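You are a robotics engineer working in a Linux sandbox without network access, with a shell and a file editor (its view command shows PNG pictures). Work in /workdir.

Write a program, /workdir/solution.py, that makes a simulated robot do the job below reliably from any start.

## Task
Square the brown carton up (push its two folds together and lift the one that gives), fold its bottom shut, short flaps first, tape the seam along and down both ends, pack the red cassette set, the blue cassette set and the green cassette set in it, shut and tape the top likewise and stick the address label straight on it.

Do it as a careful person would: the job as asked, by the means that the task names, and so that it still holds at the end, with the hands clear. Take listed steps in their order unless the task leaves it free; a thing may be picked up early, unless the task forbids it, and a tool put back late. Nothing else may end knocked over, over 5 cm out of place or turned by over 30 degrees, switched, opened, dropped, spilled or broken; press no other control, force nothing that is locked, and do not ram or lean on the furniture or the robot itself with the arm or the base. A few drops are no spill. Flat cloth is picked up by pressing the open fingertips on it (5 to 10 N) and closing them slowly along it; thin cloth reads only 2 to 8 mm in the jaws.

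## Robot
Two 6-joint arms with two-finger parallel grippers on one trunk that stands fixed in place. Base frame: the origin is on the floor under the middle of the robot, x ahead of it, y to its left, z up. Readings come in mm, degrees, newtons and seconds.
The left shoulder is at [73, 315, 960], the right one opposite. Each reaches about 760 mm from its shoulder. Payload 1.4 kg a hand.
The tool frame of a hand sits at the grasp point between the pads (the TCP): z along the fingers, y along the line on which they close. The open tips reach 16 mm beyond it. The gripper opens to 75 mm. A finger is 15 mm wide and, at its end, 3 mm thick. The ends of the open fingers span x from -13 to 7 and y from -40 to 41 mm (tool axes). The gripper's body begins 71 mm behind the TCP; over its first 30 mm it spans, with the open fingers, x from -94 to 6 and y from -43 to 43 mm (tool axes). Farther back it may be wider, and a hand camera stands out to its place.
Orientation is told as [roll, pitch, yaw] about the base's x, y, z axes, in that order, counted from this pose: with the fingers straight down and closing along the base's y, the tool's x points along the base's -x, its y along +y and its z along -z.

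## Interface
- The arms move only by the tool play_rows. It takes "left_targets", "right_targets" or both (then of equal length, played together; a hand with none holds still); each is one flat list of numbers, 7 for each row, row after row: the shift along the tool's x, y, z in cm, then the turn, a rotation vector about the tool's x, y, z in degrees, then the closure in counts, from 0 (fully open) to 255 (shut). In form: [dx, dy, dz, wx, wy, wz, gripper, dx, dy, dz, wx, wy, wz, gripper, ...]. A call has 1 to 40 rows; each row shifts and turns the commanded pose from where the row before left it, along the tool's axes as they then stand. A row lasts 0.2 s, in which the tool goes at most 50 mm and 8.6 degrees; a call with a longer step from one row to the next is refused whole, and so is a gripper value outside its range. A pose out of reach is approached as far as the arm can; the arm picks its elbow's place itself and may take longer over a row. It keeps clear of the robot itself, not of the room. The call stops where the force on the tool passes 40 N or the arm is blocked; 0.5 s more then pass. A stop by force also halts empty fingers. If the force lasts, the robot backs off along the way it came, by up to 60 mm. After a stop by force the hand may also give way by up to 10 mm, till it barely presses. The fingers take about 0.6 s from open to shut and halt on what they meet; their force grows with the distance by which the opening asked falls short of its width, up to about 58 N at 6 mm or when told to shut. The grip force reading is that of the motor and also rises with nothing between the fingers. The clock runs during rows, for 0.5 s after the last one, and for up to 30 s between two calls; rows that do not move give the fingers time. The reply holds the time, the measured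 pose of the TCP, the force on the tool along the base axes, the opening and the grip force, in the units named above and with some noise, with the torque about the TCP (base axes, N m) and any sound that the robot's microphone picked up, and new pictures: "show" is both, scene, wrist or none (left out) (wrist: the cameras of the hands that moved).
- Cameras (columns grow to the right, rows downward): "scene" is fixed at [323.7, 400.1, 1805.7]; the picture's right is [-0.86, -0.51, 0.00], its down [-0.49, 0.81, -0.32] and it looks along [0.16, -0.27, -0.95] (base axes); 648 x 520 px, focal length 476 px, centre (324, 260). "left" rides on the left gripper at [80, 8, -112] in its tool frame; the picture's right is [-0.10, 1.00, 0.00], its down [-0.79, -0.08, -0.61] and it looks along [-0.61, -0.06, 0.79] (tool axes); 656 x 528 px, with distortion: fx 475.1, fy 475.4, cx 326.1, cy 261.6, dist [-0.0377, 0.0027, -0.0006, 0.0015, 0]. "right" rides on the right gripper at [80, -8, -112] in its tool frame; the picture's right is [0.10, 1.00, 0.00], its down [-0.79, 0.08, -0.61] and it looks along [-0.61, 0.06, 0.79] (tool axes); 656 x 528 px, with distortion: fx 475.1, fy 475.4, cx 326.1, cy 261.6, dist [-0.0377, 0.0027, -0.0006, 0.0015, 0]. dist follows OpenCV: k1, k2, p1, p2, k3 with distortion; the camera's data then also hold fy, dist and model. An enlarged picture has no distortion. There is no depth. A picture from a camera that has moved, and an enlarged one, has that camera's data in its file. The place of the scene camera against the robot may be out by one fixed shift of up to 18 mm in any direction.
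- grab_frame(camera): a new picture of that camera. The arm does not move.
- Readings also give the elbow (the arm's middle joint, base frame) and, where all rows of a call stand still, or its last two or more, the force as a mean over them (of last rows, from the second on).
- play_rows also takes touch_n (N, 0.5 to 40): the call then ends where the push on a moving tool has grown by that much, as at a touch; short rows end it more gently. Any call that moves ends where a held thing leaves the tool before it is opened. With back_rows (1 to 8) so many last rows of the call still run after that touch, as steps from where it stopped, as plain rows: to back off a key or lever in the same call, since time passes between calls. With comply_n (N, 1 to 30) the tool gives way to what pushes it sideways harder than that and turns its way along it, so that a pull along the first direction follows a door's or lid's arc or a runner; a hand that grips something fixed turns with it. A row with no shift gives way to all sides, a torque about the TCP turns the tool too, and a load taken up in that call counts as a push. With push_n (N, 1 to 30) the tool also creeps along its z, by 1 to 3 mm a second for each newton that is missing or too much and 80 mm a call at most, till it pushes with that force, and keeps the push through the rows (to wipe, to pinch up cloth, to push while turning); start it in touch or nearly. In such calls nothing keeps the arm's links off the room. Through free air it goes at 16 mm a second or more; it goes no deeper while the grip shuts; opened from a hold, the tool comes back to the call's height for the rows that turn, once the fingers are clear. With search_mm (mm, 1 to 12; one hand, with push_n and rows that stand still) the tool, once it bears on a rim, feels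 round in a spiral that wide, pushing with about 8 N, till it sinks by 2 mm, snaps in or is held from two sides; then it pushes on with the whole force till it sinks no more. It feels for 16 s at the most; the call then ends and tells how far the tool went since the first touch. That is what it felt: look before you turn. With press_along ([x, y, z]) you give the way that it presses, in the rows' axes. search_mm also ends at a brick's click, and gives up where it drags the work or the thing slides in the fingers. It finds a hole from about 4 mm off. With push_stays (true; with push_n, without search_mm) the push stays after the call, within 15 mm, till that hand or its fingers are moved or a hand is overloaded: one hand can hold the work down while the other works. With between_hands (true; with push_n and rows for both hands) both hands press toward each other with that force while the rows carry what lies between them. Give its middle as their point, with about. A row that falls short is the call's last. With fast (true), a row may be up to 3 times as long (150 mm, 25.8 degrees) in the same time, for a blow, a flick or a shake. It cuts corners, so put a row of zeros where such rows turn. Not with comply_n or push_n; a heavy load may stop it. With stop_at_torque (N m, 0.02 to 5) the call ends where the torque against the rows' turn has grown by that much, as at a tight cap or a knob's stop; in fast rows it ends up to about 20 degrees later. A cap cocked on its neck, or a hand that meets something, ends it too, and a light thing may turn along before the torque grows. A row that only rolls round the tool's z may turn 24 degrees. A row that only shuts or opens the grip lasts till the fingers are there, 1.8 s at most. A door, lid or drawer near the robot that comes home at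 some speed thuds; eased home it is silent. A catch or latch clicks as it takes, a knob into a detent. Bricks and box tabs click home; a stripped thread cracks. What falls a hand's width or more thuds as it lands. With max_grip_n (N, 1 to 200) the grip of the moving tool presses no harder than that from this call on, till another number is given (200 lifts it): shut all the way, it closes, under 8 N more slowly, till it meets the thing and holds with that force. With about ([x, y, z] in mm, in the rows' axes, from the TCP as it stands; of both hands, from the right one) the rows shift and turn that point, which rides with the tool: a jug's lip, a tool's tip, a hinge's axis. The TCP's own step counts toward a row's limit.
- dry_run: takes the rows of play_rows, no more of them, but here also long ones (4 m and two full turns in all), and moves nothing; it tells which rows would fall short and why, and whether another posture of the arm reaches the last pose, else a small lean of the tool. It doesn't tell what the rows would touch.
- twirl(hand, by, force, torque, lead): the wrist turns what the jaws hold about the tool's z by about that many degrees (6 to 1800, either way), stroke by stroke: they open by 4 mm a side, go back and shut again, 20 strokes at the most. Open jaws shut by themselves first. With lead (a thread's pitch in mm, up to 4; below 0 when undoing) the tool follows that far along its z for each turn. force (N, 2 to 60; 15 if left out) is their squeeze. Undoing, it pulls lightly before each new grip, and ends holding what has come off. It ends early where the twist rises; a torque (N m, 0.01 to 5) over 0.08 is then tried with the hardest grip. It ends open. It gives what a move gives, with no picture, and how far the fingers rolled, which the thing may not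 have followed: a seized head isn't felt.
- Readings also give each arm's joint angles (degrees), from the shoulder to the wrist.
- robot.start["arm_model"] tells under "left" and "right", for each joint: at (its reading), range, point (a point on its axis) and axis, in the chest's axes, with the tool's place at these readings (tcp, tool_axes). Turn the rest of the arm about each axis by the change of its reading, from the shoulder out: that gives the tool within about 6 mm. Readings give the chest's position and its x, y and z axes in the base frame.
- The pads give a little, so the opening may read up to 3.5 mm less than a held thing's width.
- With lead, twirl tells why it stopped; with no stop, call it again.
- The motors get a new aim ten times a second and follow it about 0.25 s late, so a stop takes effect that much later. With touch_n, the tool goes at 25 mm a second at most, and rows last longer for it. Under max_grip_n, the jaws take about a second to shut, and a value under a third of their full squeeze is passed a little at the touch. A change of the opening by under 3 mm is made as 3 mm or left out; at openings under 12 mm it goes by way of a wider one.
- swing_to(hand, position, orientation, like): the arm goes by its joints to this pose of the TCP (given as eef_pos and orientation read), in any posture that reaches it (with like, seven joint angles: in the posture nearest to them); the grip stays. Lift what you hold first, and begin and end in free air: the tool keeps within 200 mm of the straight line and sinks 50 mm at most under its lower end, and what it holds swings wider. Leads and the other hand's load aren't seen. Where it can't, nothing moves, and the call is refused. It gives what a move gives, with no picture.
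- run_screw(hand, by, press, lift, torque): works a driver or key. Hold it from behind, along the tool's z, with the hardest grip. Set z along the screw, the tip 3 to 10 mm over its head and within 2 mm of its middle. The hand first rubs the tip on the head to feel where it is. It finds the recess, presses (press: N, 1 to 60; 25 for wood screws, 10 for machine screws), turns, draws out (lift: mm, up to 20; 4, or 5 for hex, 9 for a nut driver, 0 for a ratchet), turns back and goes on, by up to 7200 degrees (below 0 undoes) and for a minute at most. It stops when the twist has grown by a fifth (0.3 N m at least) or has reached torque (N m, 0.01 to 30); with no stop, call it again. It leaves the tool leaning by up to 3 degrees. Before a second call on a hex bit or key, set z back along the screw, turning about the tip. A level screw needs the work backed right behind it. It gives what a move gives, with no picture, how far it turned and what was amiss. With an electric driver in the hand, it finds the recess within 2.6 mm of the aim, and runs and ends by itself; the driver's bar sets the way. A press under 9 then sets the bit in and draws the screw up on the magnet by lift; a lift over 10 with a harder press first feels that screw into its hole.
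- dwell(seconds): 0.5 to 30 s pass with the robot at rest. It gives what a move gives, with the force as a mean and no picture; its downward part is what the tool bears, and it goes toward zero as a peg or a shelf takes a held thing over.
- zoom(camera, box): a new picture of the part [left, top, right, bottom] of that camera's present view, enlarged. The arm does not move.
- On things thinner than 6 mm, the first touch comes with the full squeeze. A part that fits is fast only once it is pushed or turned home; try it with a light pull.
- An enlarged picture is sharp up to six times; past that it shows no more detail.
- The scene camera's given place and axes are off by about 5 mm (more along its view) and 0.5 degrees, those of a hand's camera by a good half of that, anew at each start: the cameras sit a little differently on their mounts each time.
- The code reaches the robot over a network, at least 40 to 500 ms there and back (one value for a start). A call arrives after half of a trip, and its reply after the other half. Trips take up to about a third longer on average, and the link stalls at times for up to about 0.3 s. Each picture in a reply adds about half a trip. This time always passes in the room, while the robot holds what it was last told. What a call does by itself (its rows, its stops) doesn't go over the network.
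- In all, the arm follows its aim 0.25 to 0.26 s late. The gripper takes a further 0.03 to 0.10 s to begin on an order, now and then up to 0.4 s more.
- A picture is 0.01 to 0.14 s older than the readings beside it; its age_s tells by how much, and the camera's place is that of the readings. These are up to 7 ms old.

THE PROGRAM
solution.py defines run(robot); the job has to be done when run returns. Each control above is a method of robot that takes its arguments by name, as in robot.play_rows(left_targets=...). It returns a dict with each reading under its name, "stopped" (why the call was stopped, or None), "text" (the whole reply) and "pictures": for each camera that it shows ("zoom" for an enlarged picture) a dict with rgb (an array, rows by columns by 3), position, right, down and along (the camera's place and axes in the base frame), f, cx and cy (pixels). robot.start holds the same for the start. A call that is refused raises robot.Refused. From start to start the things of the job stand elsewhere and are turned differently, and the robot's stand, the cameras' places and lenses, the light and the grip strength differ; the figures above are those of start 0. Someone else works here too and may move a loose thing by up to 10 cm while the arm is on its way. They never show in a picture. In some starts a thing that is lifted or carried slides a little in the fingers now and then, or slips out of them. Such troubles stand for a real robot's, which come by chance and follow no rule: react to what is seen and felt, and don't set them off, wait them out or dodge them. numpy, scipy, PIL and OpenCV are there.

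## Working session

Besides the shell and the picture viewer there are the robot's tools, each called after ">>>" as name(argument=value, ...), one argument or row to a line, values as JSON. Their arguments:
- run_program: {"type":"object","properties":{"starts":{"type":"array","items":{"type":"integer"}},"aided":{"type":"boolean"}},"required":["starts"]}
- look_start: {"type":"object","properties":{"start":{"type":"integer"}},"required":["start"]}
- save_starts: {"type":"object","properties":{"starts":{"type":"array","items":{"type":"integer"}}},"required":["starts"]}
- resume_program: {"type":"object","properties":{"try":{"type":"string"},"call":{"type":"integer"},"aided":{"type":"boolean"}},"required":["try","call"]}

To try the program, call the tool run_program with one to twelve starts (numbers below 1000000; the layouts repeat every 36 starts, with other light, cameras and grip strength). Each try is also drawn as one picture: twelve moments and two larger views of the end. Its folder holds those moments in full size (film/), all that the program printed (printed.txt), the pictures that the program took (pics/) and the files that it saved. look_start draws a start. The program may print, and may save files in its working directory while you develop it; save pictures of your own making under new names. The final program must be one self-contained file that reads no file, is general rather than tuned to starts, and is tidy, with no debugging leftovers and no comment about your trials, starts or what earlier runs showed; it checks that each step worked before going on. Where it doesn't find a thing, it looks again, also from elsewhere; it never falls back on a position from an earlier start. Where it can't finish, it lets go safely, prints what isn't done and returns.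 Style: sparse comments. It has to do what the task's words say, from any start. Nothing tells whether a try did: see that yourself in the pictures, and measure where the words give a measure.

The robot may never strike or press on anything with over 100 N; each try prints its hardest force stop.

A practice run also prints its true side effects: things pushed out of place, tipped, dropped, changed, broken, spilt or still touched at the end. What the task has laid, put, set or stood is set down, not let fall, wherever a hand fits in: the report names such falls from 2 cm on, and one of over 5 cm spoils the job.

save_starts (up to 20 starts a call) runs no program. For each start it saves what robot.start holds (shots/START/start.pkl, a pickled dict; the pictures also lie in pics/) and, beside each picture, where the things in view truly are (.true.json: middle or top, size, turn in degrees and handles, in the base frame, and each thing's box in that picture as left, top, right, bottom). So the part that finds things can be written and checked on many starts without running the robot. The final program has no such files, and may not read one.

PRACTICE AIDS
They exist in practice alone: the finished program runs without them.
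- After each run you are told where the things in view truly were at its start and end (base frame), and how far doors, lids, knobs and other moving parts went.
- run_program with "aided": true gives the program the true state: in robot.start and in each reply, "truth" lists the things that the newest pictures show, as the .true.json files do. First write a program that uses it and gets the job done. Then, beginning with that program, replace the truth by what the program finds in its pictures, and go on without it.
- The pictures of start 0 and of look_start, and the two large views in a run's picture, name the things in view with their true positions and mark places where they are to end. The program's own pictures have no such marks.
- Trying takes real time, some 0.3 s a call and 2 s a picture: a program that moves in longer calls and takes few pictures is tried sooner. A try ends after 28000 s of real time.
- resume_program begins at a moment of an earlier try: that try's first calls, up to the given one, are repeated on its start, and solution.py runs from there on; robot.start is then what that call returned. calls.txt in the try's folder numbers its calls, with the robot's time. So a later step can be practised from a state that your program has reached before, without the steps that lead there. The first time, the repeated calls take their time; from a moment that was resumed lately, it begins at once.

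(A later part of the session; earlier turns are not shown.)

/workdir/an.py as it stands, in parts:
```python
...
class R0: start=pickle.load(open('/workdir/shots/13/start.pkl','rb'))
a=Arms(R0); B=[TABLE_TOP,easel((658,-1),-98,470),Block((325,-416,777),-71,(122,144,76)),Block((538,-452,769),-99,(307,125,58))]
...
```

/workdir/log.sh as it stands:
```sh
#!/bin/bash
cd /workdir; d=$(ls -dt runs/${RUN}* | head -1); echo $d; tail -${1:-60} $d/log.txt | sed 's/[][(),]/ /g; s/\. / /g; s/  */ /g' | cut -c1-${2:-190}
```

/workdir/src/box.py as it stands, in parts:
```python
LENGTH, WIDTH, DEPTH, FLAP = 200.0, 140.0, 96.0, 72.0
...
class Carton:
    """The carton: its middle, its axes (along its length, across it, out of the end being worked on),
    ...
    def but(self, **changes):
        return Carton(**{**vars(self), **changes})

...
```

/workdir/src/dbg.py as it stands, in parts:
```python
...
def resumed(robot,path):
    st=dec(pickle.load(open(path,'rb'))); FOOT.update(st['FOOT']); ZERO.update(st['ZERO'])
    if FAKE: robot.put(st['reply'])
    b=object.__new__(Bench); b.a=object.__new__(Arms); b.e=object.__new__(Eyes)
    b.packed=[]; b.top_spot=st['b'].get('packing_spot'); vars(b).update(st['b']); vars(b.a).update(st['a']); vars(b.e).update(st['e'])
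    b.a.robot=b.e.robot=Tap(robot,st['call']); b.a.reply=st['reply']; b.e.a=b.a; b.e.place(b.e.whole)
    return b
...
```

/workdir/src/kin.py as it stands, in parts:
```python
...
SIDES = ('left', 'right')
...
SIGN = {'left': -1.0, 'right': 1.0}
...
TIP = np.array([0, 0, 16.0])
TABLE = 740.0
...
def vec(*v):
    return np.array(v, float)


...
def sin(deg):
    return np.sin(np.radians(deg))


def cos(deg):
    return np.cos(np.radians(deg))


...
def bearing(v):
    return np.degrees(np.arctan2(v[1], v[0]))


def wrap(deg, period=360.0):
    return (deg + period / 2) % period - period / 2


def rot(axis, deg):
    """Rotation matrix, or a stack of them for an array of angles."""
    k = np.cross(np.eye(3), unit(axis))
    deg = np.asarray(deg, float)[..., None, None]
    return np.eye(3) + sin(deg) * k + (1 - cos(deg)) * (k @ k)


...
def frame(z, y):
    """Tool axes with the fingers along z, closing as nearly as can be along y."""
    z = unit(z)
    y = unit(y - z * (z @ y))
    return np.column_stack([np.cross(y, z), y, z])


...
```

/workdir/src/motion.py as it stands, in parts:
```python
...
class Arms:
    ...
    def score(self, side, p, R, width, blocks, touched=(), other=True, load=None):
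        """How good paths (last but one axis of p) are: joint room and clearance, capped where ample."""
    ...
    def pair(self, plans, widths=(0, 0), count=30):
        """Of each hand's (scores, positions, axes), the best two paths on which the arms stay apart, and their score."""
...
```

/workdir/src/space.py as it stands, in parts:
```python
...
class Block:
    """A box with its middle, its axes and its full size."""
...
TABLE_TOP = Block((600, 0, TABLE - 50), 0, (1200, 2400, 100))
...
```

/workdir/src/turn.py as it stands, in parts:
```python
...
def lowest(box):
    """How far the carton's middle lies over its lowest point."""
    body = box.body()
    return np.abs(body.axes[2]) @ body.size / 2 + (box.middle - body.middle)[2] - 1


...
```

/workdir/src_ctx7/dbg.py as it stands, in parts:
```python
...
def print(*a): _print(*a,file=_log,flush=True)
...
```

```bash
cd /workdir && RUN=072 ./log.sh 80 200 | grep -v " now "
```

```text
runs/072_start13
carry 15.0 474.5 -59.8 859 450 10 859 0.15 -0.9 -0.41 0.49 0.77 -0.4 
resync right -0.4 -10.4 -1 10.3 -0.2 1.1 
moved? -1.5 -0.1 -0.8 -0.4 81.4 1400
span -4.4 73.4 -2.3 3.3 -75 3.7 
 #461 squeezed W 89.4 Bb:90 Fb:90 Lb:90 Rb:90 Bt:1 Ft:1 483.5 -56 859 -41.0 90 l -15 -8 9 8 5 -1 49.7 r 9 5 12 -7 -7 0 49.7 
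 #463 half W 89.4 Bb:90 Fb:90 Lb:90 Rb:90 Bt:1 Ft:1 520.5 -42 859 -21.0 90 l -12 -9 9 3 6 -1 49.7 r 1 8 8 -5 -8 0 49.7 
 #465 carried W 89.4 Bb:90 Fb:90 Lb:90 Rb:90 Bt:1 523 11 859 0.0 90 l -7 -11 9 0 7 1 49.7 r -2 10 8 -1 -7 1 49.7 
 lift 1.6 80.3 8.4 
 seen 512.2 7.6 859 -0.1 88.8 90.6 87.5 89.4 84.5 | W 89.4 Bb:90 Fb:90 Lb:90 Rb:90 Bt:1 522.5 12 859 0.0 90 
=== width 50 lean 66 force 10 between False score 15.0 0.65 0.41 -0.65 0.71 0 0.71 0.29 -0.91 -0.29 -0.65 0.41 0.65 0.71 -0 0.71 0.29 0.91 -0.29 
 #479 lifted W 89.4 Bb:90 Fb:90 Lb:90 Rb:90 Bt:1 520.5 9 891.5 0.0 89 l -5 -9 10 0 6 -1 49.7 r -4 5 5 0 -5 -2 50.0 
=== width 50 lean 66 force 10 between False score 15.0 -0.65 -0.41 0.65 -0.71 -0 -0.71 0.29 -0.91 -0.29 0.65 -0.41 -0.65 -0.71 -0 -0.71 0.29 0.91 -0.29 
resync left 0.1 0.1 0.6 -2.1 0.2 1.5 
 #488 lifted W 89.4 Bb:90 Fb:90 Lb:90 Rb:90 521.5 10 891 0.0 90 l -3 -4 7 2 5 -2 49.7 r -9 10 8 1 -5 -1 50.0 
=== width 50 lean 71 force 10 between False score 15.0 0.67 0.33 -0.67 0.71 -0 0.71 0.23 -0.95 -0.23 -0.67 0.33 0.67 0.71 0 0.71 0.23 0.95 -0.23 
 #496 lifted W 89.4 Bb:90 Fb:90 Lb:90 Rb:90 520 7 892.5 1.0 89 l -6 -7 9 0 4 0 49.7 r -4 4 3 0 -4 -2 50.0 
=== width 50 lean 71 force 10 between False score 15.0 -0.67 -0.33 0.67 -0.71 -0 -0.71 0.23 -0.95 -0.23 0.67 -0.33 -0.67 -0.71 -0 -0.71 0.23 0.95 -0.23 
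 #504 lifted W 89.4 Bb:90 Fb:90 Lb:90 Rb:90 520 7 892 0.0 90 l -1 -3 5 2 4 -2 49.7 r -8 8 6 -1 -3 -2 50.0 
=== width 50 lean 76 force 10 between False score 12.5 0.69 0.24 -0.69 0.71 -0 0.71 0.17 -0.97 -0.17 -0.69 0.24 0.69 0.71 0 0.71 0.17 0.97 -0.17 
resync right 0.1 -0.1 -0.5 2.1 -0.4 -1.4 
 #513 lifted W 89.4 Bb:90 Fb:90 Lb:90 Rb:90 520 5.5 891 1.0 89 l -5 -5 8 0 4 -1 49.7 r -1 3 2 1 -3 -1 49.7 
=== width 50 lean 76 force 10 between False score 14.0 -0.69 -0.24 0.69 -0.71 -0 -0.71 0.17 -0.97 -0.17 0.69 -0.24 -0.69 -0.71 -0 -0.71 0.17 0.97 -0.17 
 #521 lifted W 89.4 Bb:90 Fb:90 Lb:90 Rb:90 520.5 5 891.5 0.0 91 l 0 -3 5 1 5 -1 49.7 r -6 5 6 0 -4 -2 49.7 
=== width 50 lean 80 force 10 between False score 7.6 0.7 0.17 -0.7 0.71 -0 0.71 0.12 -0.98 -0.12 -0.7 0.17 0.7 0.71 -0 0.71 0.12 0.98 -0.12 
 #529 lifted W 89.3 Bb:90 Fb:90 Lb:90 Rb:90 521 3.5 890.5 1.0 90 l -4 -4 7 1 4 0 49.7 r 0 2 1 2 -3 -3 49.7 
=== width 50 lean 80 force 10 between False score 9.2 -0.7 -0.17 0.7 -0.71 -0 -0.71 0.12 -0.98 -0.12 0.7 -0.17 -0.7 -0.71 -0 -0.71 0.12 0.98 -0.12 
 #537 lifted W 89.3 Bb:90 Fb:90 Lb:90 Rb:90 519.5 3 891 0.0 91 l 2 -2 6 2 4 -3 49.7 r -5 4 4 2 -3 -1 50.0 
=== width 50 lean 60 force 10 between False score 15.0 0.75 0.5 -0.43 0.5 0 0.87 0.43 -0.87 -0.25 -0.75 0.5 0.43 0.5 -0 0.87 0.43 0.87 -0.25 
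 #545 lifted W 89.3 Bb:90 Fb:90 Lb:90 Rb:90 519.5 1 891.5 1.0 90 l -8 -12 11 -2 7 -1 49.7 r -6 5 4 1 -7 -1 49.7 
== checkpoint x call 548 t 885.2 cpu 9.8
```

```bash
cd /workdir && for r in 069 070; do grep -A6 "^carry" runs/$r*/log.txt | cut -c1-230 | head -40; echo; done
```

```text
carry 10.4 [452.9 -53.8 859. ] [450.   40.  843.8] ([ 0.06 -0.99 -0.14] [ 0.95  0.13 -0.29])
moved? [ 1.5  2.  -0.4 -0.5] 68.3 1260
span [ 2.8 79.  -0.9] [  3.2 -74.6  -1.4]
  #437 squeezed W 89.4 Bb:90 Fb:90 Lb:90 Rb:90 Ft:1 ([464.5 -48.  859. ]) ((-51.0 90)) (l (-8 -5 1) (0 1 1) 50.0) (r (2 5 2) (-2 -1 1) 49.7)
  #439 half W 89.4 Bb:90 Fb:90 Lb:90 Rb:90 Bt:1 Ft:1 ([489.5 -34.5 859. ]) ((-35.0 90)) (l (-2 -4 1) (2 0 -1) 50.0) (r (1 1 0) (-1 0 0) 50.0)
  #441 carried W 89.4 Bb:90 Fb:90 Lb:90 Rb:90 Bt:20 Ft:-6 Lt:3 ([499.5  -8.  857. ]) ((-34.0 91)) (l (-2 -4 0) (-1 0 0) 50.0) (r (-10 -23 -62) (3 -9 28) 49.0)
  lift None 62.0

carry 5.2 [474.5 -59.8 859. ] [450.   40.  844.8] ([ 0.22 -0.96 -0.14] [ 0.92  0.28 -0.29])
REACH , approached as far as the arm can: row 17 (row 17: joint 4 at its end (1 is at the shoulder); short by 16.0 mm and 0.0 degrees) right joints allow a turn about the tool's z of: [100.0, 0.0] chest position: [-0.0, -0.0, 960.
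STOP 664.4 None
moved? [-1.   0.   4.5 -0.2] 77.7 1390
span [ 3.8 74.9  4.6] [  1.  -72.9  -3.9]
  #460 squeezed W 89.4 Bb:90 Fb:90 Lb:90 Rb:90 Bt:2 ([485.5 -55.  859. ]) ((-42.0 90)) (l (-18 -7 7) (5 6 0) 49.7) (r (1 20 11) (-6 -5 1) 49.7)
  #462 half W 89.4 Bb:90 Fb:90 Lb:90 Rb:90 ([503.5 -18.  867.5]) ((-19.0 97)) (l (-10 -13 17) (2 8 -2) 50.0) (r (0 13 12) (-4 -8 1) 49.7)
--
carry 15.0 [492.7  38.7 859. ] [450.   40.  844.3] ([ 0.77 -0.58 -0.28] [ 0.33  0.9  -0.27])
moved? [ 1.2 -0.6 -0.2 -0.5] 78.9 1610
span [ 5.5 74.4 -0.5] [  2.3 -72.3  -2.9]
  #481 squeezed W 89.4 Bb:90 Fb:90 Lb:90 Rb:90 ([503.  42. 859.]) ((0.0 90)) (l (-9 -13 5) (0 6 0) 49.7) (r (-10 10 7) (1 -7 -1) 49.7)
  #483 half W 89.4 Bb:90 Fb:90 Lb:90 Rb:90 Ft:1 ([483.  37. 859.]) ((1.0 90)) (l (1 -4 5) (-1 0 0) 49.7) (r (-3 1 1) (-2 0 0) 49.7)
  #485 carried W 89.3 Bb:90 Fb:90 Lb:90 Rb:90 Bt:-6 Ft:8 ([483.   28.  858.5]) ((1.0 90)) (l (-4 10 -53) (-1 18 30) 48.6) (r (-21 -9 -72) (5 -16 34) 47.9)
  lift 2.7 (53.5 91.7)
--
carry 15.0 [463.6  48.1 859. ] [450.   40.  843.8] ([ 0.39 -0.91 -0.14] [ 0.33  0.9  -0.27])
resync left [ 0.4  0.7  0.1 -3.4  0.2  2.5]
moved? [ 0.87  0.21  0.38 -0.14] 81.9 1550
span [ 2.6 74.2 -1.6] [  2.4 -71.6  -2.6]
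  #503 squeezed W 89.3 Bb:90 Fb:90 Lb:90 Rb:90 Ft:1 ([473.   52.  859.5]) ((0.0 90)) (l (-4 -3 0) (0 6 1) 49.7) (r (-9 9 8) (0 -6 1) 49.7)
  #505 half W 89.3 Bb:90 Fb:90 Lb:90 Rb:90 Bt:1 Ft:1 ([442.5  44.  859. ]) ((1.0 90)) (l (0 0 1) (-1 0 1) 49.7) (r (-3 0 -1) (-3 -1 0) 49.7)
  #507 carried W 89.3 Bb:90 Fb:90 Lb:90 Rb:90 Bt:3 Ft:-1 ([442.5  47.  859. ]) ((1.0 90)) (l (0 -4 2) (0 10 1) 49.7) (r (-17 -12 -72) (2 -10 31) 47.9)
--
carry 15.0 [418.5  55.2 859. ] [450.   40.  844.4] ([ 0.39 -0.91 -0.14] [ 0.33  0.9  -0.27])
moved? [0.4 0.3 1.1 0.1] 86.2 1450
span [ 2.4 74.1 -0.4] [  1.5 -72.1  -3.8]
  #524 squeezed W 89.3 Bb:90 Fb:90 Lb:90 Rb:90 Bt:1 Ft:1 ([427.5  59.  859. ]) ((0.0 90)) (l (-4 -2 1) (0 6 1) 49.7) (r (-10 9 8) (0 -6 -2) 50.0)
  #526 half W 89.2 Bb:90 Fb:90 Lb:90 Rb:90 Bt:1 Ft:1 ([408.5  47.5 859. ]) ((0.0 90)) (l (1 0 0) (-1 -1 0) 49.7) (r (-3 0 -1) (-2 0 0) 49.7)
  #528 carried W 89.2 Bb:90 Fb:90 Lb:90 Rb:90 Bt:2 Ft:2 ([408.  46. 859.]) ((1.0 90)) (l (-1 -4 2) (-2 11 0) 49.7) (r (-7 -11 -72) (-1 -10 30) 47.9)
  lift 2.3 (37.4 31.6 31.8 34.9 38.8 34.0)
--
carry 11.4 [394.2  55.1 859. ] [450.   40.  844.1] ([ 0.47 -0.86 -0.21] [ 0.21  0.94 -0.27])
resync left [ 0.1  1.   0.9 -2.4 -0.4  1.1]
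moved? [ 0.1 -1.5  0.7 -0.3] 76.8 1900
span [ 4.7 76.2 -2.1] [  2.9 -71.2  -5.4]
  #567 squeezed W 89.2 Bb:90 Fb:90 Lb:90 Rb:90 Bt:2 Ft:1 ([400.5  59.5 860. ]) ((7.0 90)) (l (-1 -3 0) (-1 3 0) 49.7) (r (-10 6 4) (1 -4 0) 49.7)
  #569 half W 89.2 Bb:90 Fb:90 Lb:90 Rb:90 Ft:1 ([410.5  49.5 859. ]) ((5.0 90)) (l (1 -1 -2) (-1 -1 0) 49.7) (r (-3 1 -1) (-2 0 1) 49.7)
  #571 carried W 89.2 Bb:90 Fb:90 Lb:90 Rb:90 Bt:-4 Ft:6 ([415.5  44.5 862. ]) ((5.0 90)) (l (-26 -3 -66) (-6 11 28) 48.3) (r (-11 -11 -74) (0 -10 32) 47.9)
```

```bash
cd /workdir && cat src/bench.py src/carry.py
```

```text
ORDER = ('red', 'blue', 'green')
SIGHTS = ((0, 50, 430), (25, 68, 520), (-25, 38, 480), (0, 78, 600))


class Bench:
    """The robot and what it knows of the things on the table."""

    def __init__(self, robot):
        self.a = Arms(robot)
        self.e = Eyes(self.a)
        self.things, self.packed = {}, []
        self.table = self.box = self.gun = self.label = self.spot = self.top_spot = None

    def blocks(self, *without):
        return [TABLE_TOP] + [block for name, block in self.things.items() if name not in without]

    def solids(self, *without):
        """What may stand between a camera and a thing."""
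        return [Block(b.middle, b.axes, b.size * 0.85) for b in self.blocks(*without)[1:]]

    def set_box(self, box):
        self.box, self.things['carton'] = box, box.body()

    def set_gun(self, pose):
        self.gun, self.things['gun'] = pose, Block((*pose[:2], TABLE + 29), pose[2], (310, 128, 58))

    def set_label(self, pose):
        middle = vec(*pose[:2], TABLE + 38) + 14 * heading(pose[2] + 90)
        self.label, self.things['feeder'] = pose, Block(middle, pose[2], (122, 144, 76))

    def views(self, target, sides=SIDES, sight=SIGHTS[0], size=420.0):
        turn, dip, distance = sight
        for side in sides:
            self.e.aim(side, target, self.blocks(), bearing(target - FOOT[side]) + (10 + turn) * SIGN[side], dip, distance)
        return [self.e.hand(side) for side in sides] + [self.e.scene(target, size)]

    def search(self, name, find, target, sides=SIDES):
        """Looks toward the target from one place after another until find makes the thing out."""
        for turn, sight in enumerate(SIGHTS):
            found = find(self.views(target, sides, sight, 420 + 150 * turn))
            if found is not None:
                return found
        raise Trouble(f'the {name} is not to be seen')

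    def find_box(self, views, guesses, loose):
        """The opened carton, in the likeliest of the guessed states, and how far it seems to stand over the table.

        loose tells how far its place, its turn, its shear and its flaps may be out."""
        others, found = self.solids('carton'), []
        for anywhere, guess in itertools.product((False, True), guesses):
            if found and (found[-1][0] > 0.9 or anywhere and guess is guesses[0] and max(f[0] for f in found) > 0.72):
                break
            for box in elsewhere(views, guess, others) if anywhere else [guess]:
                model = lambda k: box.but(middle=box.middle + k[:3], axes=rot(Z, k[3]) @ box.axes, shear=box.shear + k[4], folds=box.folds + k[5:])
                sigma = np.repeat((loose[0], 3, *loose[1:]), (2, 1, 1, 1, 4))
                k, support, _ = fit(lambda k: model(k).plates(), np.zeros(9), sigma, views, 'card', others, 10)
                found.append((support, model(k * (np.arange(9) != 2)), k[2]))
        support, box, lift = max(found, key=lambda f: f[0])
        note('  lift', lift, [f[0] * 100 for f in found])
        return (box, lift) if support > 0.66 else None

    def see_box(self, loose=(6, 3, 0.5, 3), guesses=()):
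        """Finds the carton again, as it was last or as in one of the guesses."""
        box, lift = self.search('carton', lambda views: self.find_box(views, [self.box, *guesses], loose), self.box.middle)
        self.e.shift(-0.6 * lift * Z, [self.e.whole])
        self.set_box(box)
        spy(self, 'seen')
        return box

    def box_moved(self, sides=SIDES):
        """With hands about to touch the carton: whether it is no longer where it was seen. If so, they back off."""
        a, box = self.a, self.box
        views = [self.e.hand(s) for s in sides] + [self.e.scene(box.middle, 520)]
        model = lambda k: box.but(middle=box.middle + k[:3], axes=rot(Z, k[3]) @ box.axes).plates()
        off, support, length = fit(model, (0, 0, 0, 0), (4, 4, 2, 1.5), views, 'card', self.solids('carton'), 10)
        note('moved?', off, support * 100, length)
        moved = length > 100 and (support < 0.5 or norm(off * (1, 1, 0, 1)) > 8)
        if moved:
            a.play({s: glide(a.aim[s], (a.aim[s][0] + Z * 40, a.aim[s][1])) for s in sides})
        return moved

    def take_stock(self):
        views, marks = self.e.survey()
        self.table, self.things['leaflet'] = find_table(views), find_leaflet(marks)
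        behind, room = self.solids(), Block((600, 0, TABLE), 0, (1200, 2400, 190))

        def found(name, find):
            for x, y in ((350, 300), (350, -300), (550, 450), (550, -450), (450, 0), (450, 0)):
                pose = find()
                if pose is not None:
                    return pose
                side = 'left' if y >= 0 else 'right'
                views.append(self.e.look(side, vec(x, y, TABLE), self.blocks() + [room], 0, 75, 560))
            raise Trouble(f'the {name} is not to be seen')

        flat = found('carton', lambda: find_flat(views, behind))
        self.set_gun(found('tape gun', lambda: find_gun(views, behind)))
        sets = [found(f'{c} cassette set', lambda: find_cassette(views, c, behind, self.blocks())) for c in ORDER]
        self.e.shift(-Z * np.mean([flat[3], np.median(sets, 0)[3] - 1]), views)
        self.set_box(lying(*flat[:3]))
        self.set_label(found('label', lambda: find_label(views, self.table, behind)))
        self.things.update({c: cassette(*pose[:3]) for c, pose in zip(ORDER, sets)})
def cassette_grips(shifts=(0,)):
    """The tool's poses in a cassette set's frame."""
    grips = list(itertools.product(shifts, (0, -12, 12, -25, 25), (1, -1)))
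    return (np.array([vec(shift, 0, 26) for shift, _, _ in grips]),
            np.array([frame(vec(sin(tilt), 0, -cos(tilt)), Y * flip) for _, tilt, flip in grips]))


def from_above(thing, grips, heights):
    ps = thing.middle + grips[0] @ thing.axes.T
    return ps[:, None] + np.outer(heights, Z), repeated(thing.axes @ grips[1], len(heights))


def putting_scores(a, goal, grips, obstacles):
    return a.score('left', *from_above(goal, grips, (0, 25, 50, 100, 178)), 46, obstacles, other=False)


def cassette_again(b, colour, views):
    """Where a cassette set stands now, first sought where it stood."""
    old, others = b.things[colour], b.solids(colour)
    guess = *old.middle[:2], bearing(old.axes[:, 0]), 0
    pose = best_fit(lambda k: [cassette(*k)], [guess], (5, 5, 4, 1), views, colour, others, 6, least=0.65)
    return find_cassette(views, colour, others, [b.things['gun'], b.things['leaflet']]) if pose is None else pose


def pick_cassette(b, colour, goals, obstacles, shifts):
    """Grips a cassette set so that it can be set down at one of the goals; returns that goal and the grip."""
    a, grips = b.a, cassette_grips(shifts)
    awkward = 6 * np.abs(grips[1][:, 0, 2]) + np.abs(grips[0][:, 0]) / 6
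    putting = np.array([putting_scores(a, g, grips, obstacles) for g in goals])
    for _ in range(5):
        thing, around = b.things[colour], b.blocks(colour)
        taking = a.score('left', *from_above(thing, grips, (0, 30, 70)), 62, around, other=False)
        table = np.minimum(np.minimum(taking, putting), 9) * 3 - awkward - 0.1 * np.arange(len(goals))[:, None]
        g, k = np.unravel_index(np.argmax(table), table.shape)
        note('pick', colour, g, grips[0][k], grips[1][k][:, 2], taking[k], putting[g, k])
        if min(taking[k], putting[g, k]) < -2:
            raise Trouble(f'the {colour} cassette set is out of reach')
        grip = grips[0][k], grips[1][k]
        p, R = thing.middle + thing.axes @ grip[0], thing.axes @ grip[1]
        a.closure['left'] = counts(62)
        a.reach('left', p + Z * 70, R, b.blocks())
        pose = cassette_again(b, colour, [b.e.hand('left'), b.e.scene(thing.middle, 380)])
        if pose is None:
            pose = b.search(f'{colour} cassette set', lambda views: cassette_again(b, colour, views), thing.middle, ['left'])
            b.things[colour] = cassette(*pose[:3])
            continue
        now = b.things[colour] = cassette(*pose[:2], bearing(thing.axes[:, 0]) + wrap(pose[2] - bearing(thing.axes[:, 0]), 180))
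        if norm(now.middle - thing.middle) > 12 or now.axes[:, 0] @ thing.axes[:, 0] < cos(10):
            continue
        p, R = now.middle + now.axes @ grip[0], now.axes @ grip[1]
        a.move('left', p + Z * 40, R)
        if not a.move('left', p, speed=12) and 30 < a.grip('left', 0, max_grip_n=35) < 42:
            centres = (np.array(list(itertools.product((-40, 0, 40), (0,), (-18, 18)))) - grip[0]) @ grip[1]
            a.hold('left', np.column_stack([centres, np.full(6, 24)]), 1.7, -grip[0] @ grip[1])
            return goals[g], grip
        a.grip('left', 62)
        a.move('left', p + Z * 70, R)
    raise Trouble(f'the {colour} cassette set could not be gripped')


def move_cassette(b, colour, goals, obstacles, shifts=(0,), hover=30.0):
    """Carries a cassette set to one of the goals and sets it down there."""
    a = b.a
    for _ in range(4):
        goal, grip = pick_cassette(b, colour, goals, obstacles, shifts)
        p, R = goal.middle + goal.axes @ grip[0], goal.axes @ grip[1]
        try:
            a.shift('left', Z * 30)
            a.travel('left', p + Z * hover, R, b.blocks(colour), margin=14)
            if hover > 60:
                a.level('left')
            a.play({'left': glide(a.aim['left'], (p + Z * 12, R), 16) + glide((p + Z * 12, R), (p - Z * 2, R), 4)})
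            note('put', a.lag('left'), a.opening('left'))
            b.things[colour] = goal
        except Slipped:
            b.things[colour] = cassette(*a.point('left')[:2], bearing(a.pose('left')[1][:, 0]))
        a.hold('left', None)
        a.grip('left', 47)
        a.move('left', vec(*a.aim['left'][0][:2], p[2] + max(hover - 30, 70)), speed=20)
        if b.things[colour] is goal:
            return
        b.things[colour] = cassette(*b.search(f'{colour} cassette set', lambda v: cassette_again(b, colour, v), b.things[colour].middle, ['left'])[:3])
    raise Trouble(f'the {colour} cassette set keeps slipping')


def stage(b, colour, zones):
    """Sets a cassette set down outside the zones."""
    a, old = b.a, b.things[colour]
    places = [cassette(x, y, yaw) for x in np.arange(b.table[0] + 50, 660, 25) for y in np.arange(50, 700, 25) for yaw in range(0, 360, 45)]
    outlines = np.array([outline(p) for p in places])
    free = ((gap(outlines, zones) > 0) & (gap(outlines, b.blocks(colour)[1:]) > 36) & (inside(b.table, outlines, (15, 25)).min(-1) > 0)
            & (np.abs(norm(outlines.mean(1)[:, :2] - FOOT['left'][:2]) - 365) < 120))
    places = sorted((p for p, ok in zip(places, free) if ok), key=lambda p: norm(p.middle - old.middle) - 30 * p.axes[0] @ old.axes[0])
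    if not places:
        raise Trouble(f'there is no room for the {colour} cassette set')
    move_cassette(b, colour, places[:12] + places[12::5][:20], b.blocks(colour))
```

```bash
cd /workdir && cat an.py && cat > t10.py <<'E'
from an import *
import time
b=resumed(R0,'runs/068_start13/ck_7.pkl'); a=b.a
def plan2(a, box, goal, pitch, blocks, high=0, width=50):
    across, t = box.axes[:, 1], np.r_[0, np.linspace(0, 1, 25), 1]
    on, checked = np.clip(1.3 * t - 0.15, 0, 1), np.r_[0, 1:26:3, 26]
    turns = rot(Z, wrap(goal[2] + 90 - bearing(across)) * on) @ rot(across, pitch * on)
    middles = box.middle + np.outer(on, vec(*goal[:2], 0) - box.middle)
    middles[:, 2] = TABLE + vec(*(lowest(box.but(axes=R @ box.axes)) for R in turns)) + np.minimum(16, 110 * np.minimum(t, 1 - t))
    slabs = Block(middles[checked, None], turns[checked] @ box.axes, (LENGTH + 8, WIDTH + 8, 250))
    ahead, spans, plans = np.cross(across, Z), WIDTH / 2 + np.r_[25, np.full(25, 7), 25], {}
    lean, rise, flip = np.array(list(itertools.product((35,45,55,65,72,78,84,90), range(-30, 211, 15), (1, -1))), float).T[..., None]
    info={}
    for side in SIDES:
        inward = across * SIGN[side]
        fingers = inward * sin(lean) + cos(lean) * (ahead * sin(rise) - Z * cos(rise))
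        grips = np.array([frame(z, y) for z, y in zip(fingers, flip * (ahead * cos(rise) + Z * sin(rise)))])
        Rs = turns @ grips[:, None]
        ok = Rs[...,2,2].min(1) > -0.22
        Rs=Rs[ok]
        ps = middles + turns@box.axes[:,2]*high - turns @ inward * spans[:, None] - Rs @ TIP
        sc=a.score(side, ps[:, checked], Rs[:, checked], width, blocks, [slabs], other=False)
        plans[side] = sc, ps, Rs
        k=np.argmax(sc); info[side[0]]=(round(sc[k],1),int(lean[ok][k,0]),int(rise[ok][k,0]),int(flip[ok][k,0]))
    return a.pair(plans, (width,width), 15)[0], info, box.but(middle=middles[-1], axes=turns[-1] @ box.axes)
if __name__=='__main__':
  for x,y in ((420,0),(470,0),(520,0),(470,80),(570,0)):
    box=Carton((x,y,859),rot(Y,180),90,(0,0,0,0),(90,)*4)
    for high in (15,30):
      for pitch in (180,-180):
        print(x,y,high,pitch,*plan2(a,box,(x,y,0),pitch,[TABLE_TOP],high)[:2])
      for pitch in (90,-90):
        s,i,e=plan2(a,box,(x,y,0),pitch,[TABLE_TOP],0)
        print(x,y,high,pitch,round(s,1),i,'|',*plan2(a,e,(x,y,0),pitch,[TABLE_TOP],high)[:2])
E
OMP_NUM_THREADS=1 python3 t10.py 2>&1 | sed 's/np.float64//g; s/\([0-9]\.[0-9]\)[0-9]*/\1/g'
```

```text
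import pickle,numpy as np,itertools
src=open('/workdir/solution.py').read().replace("open('log.txt','w')","__import__('sys').stdout")
exec(compile(src,'/workdir/solution.py','exec'),globals())
class R0: start=pickle.load(open('/workdir/shots/13/start.pkl','rb'))
a=Arms(R0); B=[TABLE_TOP,easel((658,-1),-98,470),Block((325,-416,777),-71,(122,144,76)),Block((538,-452,769),-99,(307,125,58))]
def why(side,ps,Rs,blocks,width=10,load=None,touched=()):
    q,room=inverse(side,ps,Rs); b=arm_balls(side,q,width,load)
    for i in range(len(ps)):
        d=np.array([k.distance(b[i,:,:3])-b[i,:,3] for k in list(blocks)+ROBOT_BODY]); d[len(blocks):,:4]=99; k,j=np.unravel_index(d.argmin(),d.shape)
        print('  ',side[0],i,ps[i].round().astype(int).tolist(),'q',q[i].round().astype(int).tolist(),'room',int(room[i]),'gap',int(d.min()),'block',k,'ball',j,'touched',int(gap(arm_balls(side,q[i],width,tips=False),touched)))
__all__=[k for k in globals() if not k.startswith('__')]
420 0 15 180 -16.8 {'l': ((-14.9), 90, 60, 1), 'r': ((-16.9), 90, 60, -1)}
420 0 15 -180 -19.4 {'l': ((-18.4), 90, 45, -1), 'r': ((-19.4), 90, 45, 1)}
420 0 15 90 5.4 {'l': ((8.5), 78, 45, 1), 'r': ((5.4), 78, 45, -1)} | 3.5 {'l': ((4.3), 78, 30, 1), 'r': ((3.6), 78, 30, -1)}
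420 0 15 -90 1.2 {'l': ((3.5), 78, -30, 1), 'r': ((1.2), 78, -30, -1)} | -0.8 {'l': ((-0.4), 78, -15, -1), 'r': ((-0.9), 78, -30, 1)}
420 0 30 180 -18.1 {'l': ((-17.1), 90, 60, 1), 'r': ((-18.1), 90, 45, -1)}
420 0 30 -180 -18.3 {'l': ((-18.4), 90, 60, -1), 'r': ((-18.1), 90, 45, 1)}
420 0 30 90 5.4 {'l': ((8.5), 78, 45, 1), 'r': ((5.4), 78, 45, -1)} | 5.3 {'l': ((8.5), 78, 45, 1), 'r': ((5.4), 78, 45, -1)}
420 0 30 -90 1.2 {'l': ((3.5), 78, -30, 1), 'r': ((1.2), 78, -30, -1)} | 0.3 {'l': ((1.0), 78, -15, -1), 'r': ((0.3), 78, -30, 1)}
470 0 15 180 -6.3 {'l': ((-4.4), 90, 60, 1), 'r': ((-6.4), 90, 60, -1)}
470 0 15 -180 -10.9 {'l': ((-9.1), 90, 60, -1), 'r': ((-10.9), 90, 60, 1)}
470 0 15 90 7.3 {'l': ((10.4), 78, 60, 1), 'r': ((7.3), 78, 60, -1)} | 2.0 {'l': ((3.1), 84, 30, 1), 'r': ((2.0), 78, 45, -1)}
470 0 15 -90 7.3 {'l': ((10.4), 78, -30, 1), 'r': ((7.3), 78, -30, -1)} | 6.1 {'l': ((8.3), 78, -30, 1), 'r': ((6.2), 78, -30, -1)}
470 0 30 180 -8.2 {'l': ((-6.3), 90, 60, 1), 'r': ((-8.2), 90, 60, -1)}
470 0 30 -180 -9.3 {'l': ((-7.5), 90, 60, -1), 'r': ((-9.4), 90, 60, 1)}
470 0 30 90 7.3 {'l': ((10.4), 78, 60, 1), 'r': ((7.3), 78, 60, -1)} | 5.9 {'l': ((8.7), 78, 45, 1), 'r': ((5.9), 78, 60, -1)}
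470 0 30 -90 7.3 {'l': ((10.4), 78, -30, 1), 'r': ((7.3), 78, -30, -1)} | 7.2 {'l': ((10.4), 78, -30, 1), 'r': ((7.3), 78, -30, -1)}
520 0 15 180 -0.3 {'l': ((1.9), 90, 90, 1), 'r': ((-0.3), 90, 75, -1)}
520 0 15 -180 -2.1 {'l': ((-0.3), 90, 75, -1), 'r': ((-2.1), 90, 75, 1)}
520 0 15 90 8.6 {'l': ((11.4), 78, 75, 1), 'r': ((8.6), 78, 75, -1)} | -0.6 {'l': ((-0.6), 90, 30, 1), 'r': ((-0.2), 90, 60, -1)}
520 0 15 -90 7.3 {'l': ((10.1), 78, -30, 1), 'r': ((7.3), 78, -30, -1)} | 6.8 {'l': ((6.9), 78, 0, -1), 'r': ((6.9), 78, 0, 1)}
520 0 30 180 -0.3 {'l': ((1.9), 90, 75, 1), 'r': ((-0.3), 90, 75, -1)}
520 0 30 -180 -0.8 {'l': ((0.9), 90, 75, -1), 'r': ((-0.9), 90, 75, 1)}
520 0 30 90 8.6 {'l': ((11.4), 78, 75, 1), 'r': ((8.6), 78, 75, -1)} | 6.4 {'l': ((6.5), 78, 60, 1), 'r': ((6.5), 78, 60, -1)}
520 0 30 -90 7.3 {'l': ((10.1), 78, -30, 1), 'r': ((7.3), 78, -30, -1)} | 7.4 {'l': ((7.5), 78, 0, -1), 'r': ((7.5), 78, 0, 1)}
470 80 15 180 -38.5 {'l': ((-38.6), 78, 90, -1), 'r': ((-3.6), 90, 60, -1)}
470 80 15 -180 -53.3 {'l': ((-53.3), 90, 15, 1), 'r': ((-8.0), 90, 60, 1)}
470 80 15 90 4.5 {'l': ((4.5), 78, 75, -1), 'r': ((10.3), 78, 60, -1)} | -0.0 {'l': ((-0.0), 78, 60, -1), 'r': ((5.0), 84, 30, -1)}
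470 80 15 -90 4.5 {'l': ((4.5), 78, -15, -1), 'r': ((8.6), 78, -30, -1)} | 2.4 {'l': ((2.4), 78, -15, -1), 'r': ((2.7), 78, -30, -1)}
470 80 30 180 -38.6 {'l': ((-38.6), 78, 90, -1), 'r': ((-5.4), 90, 60, -1)}
470 80 30 -180 -49.1 {'l': ((-49.1), 90, 15, 1), 'r': ((-6.5), 90, 60, 1)}
470 80 30 90 4.5 {'l': ((4.5), 78, 75, -1), 'r': ((10.3), 78, 60, -1)} | 0.2 {'l': ((0.2), 78, 75, 1), 'r': ((7.0), 78, 45, -1)}
470 80 30 -90 4.5 {'l': ((4.5), 78, -15, -1), 'r': ((8.6), 78, -30, -1)} | 1.1 {'l': ((1.2), 78, -15, -1), 'r': ((4.8), 78, -30, -1)}
570 0 15 180 -0.5 {'l': ((2.5), 90, 105, 1), 'r': ((-0.6), 90, 75, -1)}
570 0 15 -180 -0.5 {'l': ((2.5), 90, 75, -1), 'r': ((-0.6), 90, 75, 1)}
570 0 15 90 9.6 {'l': ((10.2), 78, 105, -1), 'r': ((9.6), 78, 105, 1)} | -0.5 {'l': ((-0.6), 90, 120, 1), 'r': ((-0.3), 90, 105, -1)}
570 0 15 -90 8.6 {'l': ((10.2), 78, 15, -1), 'r': ((8.6), 78, 15, 1)} | 8.6 {'l': ((8.7), 78, 0, -1), 'r': ((8.7), 78, 0, 1)}
570 0 30 180 -0.5 {'l': ((2.5), 90, 75, 1), 'r': ((-0.6), 90, 75, -1)}
570 0 30 -180 -0.5 {'l': ((2.5), 90, 75, -1), 'r': ((-0.6), 90, 75, 1)}
570 0 30 90 9.6 {'l': ((10.2), 78, 105, -1), 'r': ((9.6), 78, 105, 1)} | 2.2 {'l': ((2.5), 90, 30, 1), 'r': ((2.3), 78, 90, 1)}
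570 0 30 -90 8.6 {'l': ((10.2), 78, 15, -1), 'r': ((8.6), 78, 15, 1)} | 7.5 {'l': ((9.4), 78, 15, -1), 'r': ((7.6), 78, 15, 1)}
```

```bash
cd /workdir && cat src/shut.py
```

```text
CREASE = 160.0, 390.0
FAR, NEAR, FIRST, SECOND = FLAPS
FAR_FINGER = vec(0, -39, 16)


def poke(box, flap, angles, radius, along):
    """Where a fingertip bears on a flap at these angles, and the force that it takes."""
    angles = np.asarray(angles, float)
    push = -box.flap_axes(flap, angles)[..., 0] * (CREASE[flap[0]] / radius * np.clip(angles / 15, 0, 1))[:, None]
    return box.on_flap(flap, angles, radius, along, 4), push


def tip_path(side, tips, forces, Rs, at=TIP):
    return [braced(side, t - R @ at, R, f, at) for t, f, R in zip(tips, forces, np.broadcast_to(Rs, (len(tips), 3, 3)))]


def tip_plan(a, side, tips, Rs, blocks, touched, width=0, at=TIP, other=False):
    Rs = repeated(Rs, len(tips)) if Rs.ndim == 3 else Rs
    ps = tips - Rs @ at
    return a.score(side, ps, Rs, width, blocks, touched, other), ps, Rs


def pinch_plan(a, side, box, flap, angles, grips, blocks):
    """The best way to pinch a flap and turn it through these angles: score, positions and axes."""
    along, radius, lean, roll = np.array(list(itertools.product(*grips, (90, -90))), float).T[..., None]
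    ps = box.on_flap(flap, angles, radius, along)
    Rs = box.flap_axes(flap, angles) @ rot(X, 180 - lean) @ rot(Z, roll)
    around = blocks + [box.flap(f) for f in FLAPS if f != flap]
    score = np.minimum(a.score(side, ps[:, ::2], Rs[:, ::2], 6, around, [box.body(False)], False),
                       a.score(side, *approach(ps, Rs), 36, around + [box.body(False)], other=False))
    return best_path((score, ps, Rs))


def parts(b):
    """The things on the table, with the carton as its body and its four flaps."""
    return b.blocks('carton') + [b.box.body(False)] + [b.box.flap(f) for f in FLAPS]


def pinch(b, side, p, R):
    b.a.closure[side] = counts(36)
    b.a.reach(side, p - R[:, 2] * 60, R, parts(b))
    b.a.move(side, p, R, speed=15)
    b.a.grip(side, 0, max_grip_n=30)


def unpinch(a, side, p, R):
    a.move(side, p, R, speed=8)
    a.grip(side, 22)
    a.shift(side, -R[:, 2] * 60, speed=15)


def bearing_down(side, ps, Rs):
    return [braced(side, p, R, -Z * 2, np.zeros(3)) for p, R in zip(ps, Rs)]


def straddle_plan(a, box, blocks):
    """The open left hand leads the near short flap down; the open right hand follows on the far one and spans both."""
    length, across = box.axes.T[:2]
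    lead = vec(-12, 0, 8, 15, 22, 30, 38, 45, 52, 60, 70, 80, 90, 100, 100, 100, 100)
    trail = vec(-12, 0, 9, 18, 27, 35, 42, 47, 51, 55, 58, 60, 62, 65, 76, 87, 97)
    ways = {'left': (*poke(box, NEAR, lead, np.interp(lead, (0, 60), (58, 42)), 0), frame(length * sin(54) - Z * cos(54), across), TIP),
            'right': (*poke(box, FAR, trail, 62.5, -25), rot(length, np.interp(trail, (0, 97), (35, 17))) @ frame(-Z, -length), FAR_FINGER)}
    around = blocks + [box.flap(f) for f in LONG]
    score = min(tip_plan(a, s, tips, np.broadcast_to(Rs, (1, len(tips), 3, 3)), around, [], 75, at)[0][0] for s, (tips, _, Rs, at) in ways.items())
    return score, {s: tip_path(s, *way) for s, way in ways.items()}


def first_plan(a, box, blocks):
    angles = np.linspace(box.folds[2], 76, 13)
    shut_short = box.but(folds=(95, 95, *box.folds[2:]))
    return *pinch_plan(a, 'left', shut_short, FIRST, angles, ((75, 82, 88), (42, 50, 56), (60, 70, 80)), blocks), angles


def fold_short(b):
    """Pushes both short flaps flat; the right hand stays on them."""
    a, box = b.a, b.box
    length = box.axes[:, 0]
    score, paths = straddle_plan(a, box, b.blocks('carton'))
    note('straddle', score, paths['left'][0][1].T @ box.axes)
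    a.closure = dict.fromkeys(SIDES, 0)
    a.travel_both({s: (path[0][0] - path[0][1][:, 2] * 50, path[0][1]) for s, path in paths.items()}, parts(b))
    if b.box_moved():
        return False
    a.play({s: glide(a.aim[s], path[0], 15) for s, path in paths.items()})
    a.play(paths)
    for _ in range(4):
        off = (a.point('right') - box.middle) @ length + 1
        note('right', (a.point('right') - box.middle) @ box.axes, 'left', (a.point('left') - box.middle) @ box.axes)
        if abs(off) < 2:
            break
        a.shift('right', -length * off, speed=4)
    spy(b, 'straddled')
    a.shift('left', Z * 15 - length * 15, speed=8)
    a.shift('left', Z * 10 - length * 50)
    b.set_box(box.but(folds=(97, 97, *box.folds[2:])))
    return True


def fold_long(b, straddled):
    """The left hand folds one long flap over the short ones and holds it while the right hand folds the other."""
    a, box, blocks = b.a, b.box, b.blocks('carton')
    across = box.axes[:, 1]
    score, ps, Rs, bends = first_plan(a, box, blocks)
    note('first', score, (ps[0] - box.middle) @ box.axes, Rs[0].T @ box.axes)
    pinch(b, 'left', ps[0], Rs[0])
    path, (low, high) = bearing_down('left', ps, Rs), np.searchsorted(bends, (42, 66))
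    a.play({'left': path[:low + 2]})
    if straddled:
        a.shift('right', Z * 25 - across * 3, speed=8)
        a.shift('right', Z * 75 - across * 15)
    a.play({'left': path[low + 2:] + path[-1:] * 35 + path[high:][::-1]})
    spy(b, 'first')
    b.set_box(box.but(folds=(90, 90, bends[high], box.folds[3])))
    angles = vec(-18, -8, 0, 7, 15, 22, 27, 32, 36, 41, 46, 52, 60, 69, 78, 86) + min(0, box.folds[3]) * np.linspace(1, 0, 16)
    tips, forces = poke(box, SECOND, angles, 60, -62)
    leans = hands(bearing(across) + vec(0, 15, 30), (30, 42), (0,))
    score, _, axes = best_path(tip_plan(a, 'right', tips, leans, blocks, [box.flap(SECOND, angles), box.body(False)]))
    note('second', score, axes[0].T @ box.axes)
    pushing = tip_path('right', tips, forces, axes)
    a.closure['right'] = 255
    a.travel('right', *pushing[0], parts(b))
    yielding_at = np.interp(angles, (31, 51), (high, low)).round().astype(int)
    holding_back = [braced('left', ps[i], Rs[i], -Z * 2 - f * (0.85, 0.85, 0), np.zeros(3)) for i, f in zip(yielding_at, forces)]
    start = a.pose('left')[0]
    for i, j in ((0, 8), (8, 12), (12, 16)):
        a.play({'right': pushing[i:j], 'left': holding_back[i:j]})
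        spy(b, 'second %d' % angles[j - 1])
        note('     left moved', (a.pose('left')[0] - start) @ box.axes, 'right off', (a.point('right') - tips[j - 1]) @ box.axes, 'F', a.force('right') @ box.axes, a.force('left') @ box.axes)
    a.play({'right': pushing[-1:] * 15})
    spy(b, 'second')
    a.play({'right': list(zip(tips - axes @ TIP, axes))[:3:-1], 'left': holding_back[:-4:-1] + path[low:low + 1]})
    unpinch(a, 'left', ps[max(low - 1, 0)], Rs[max(low - 1, 0)])
    a.shift('right', Z * 40 - across * 20)


def shut(b):
    """Folds the upper end's flaps in, the short ones first, till the long ones stay leaning over them."""
    for _ in range(6):
        if b.box.folds[2:].min() > 28:
            return
        trapped = b.box.folds[2:].max() > 25
        if not trapped:
            square(b)
        elif first_plan(b.a, b.box, b.blocks('carton'))[0] < 0:
            bring_box(b, b.spot)
        if trapped or fold_short(b):
            fold_long(b, not trapped)
            b.set_box(b.box.but(folds=(85, 85, 39, 44)))
        b.see_box((8, 5, 1, 12), [b.box.but(folds=f) for f in ((85, 85, 35, 10), (55, 55, 10, 10))])
    raise Trouble('the flaps do not stay folded')
```

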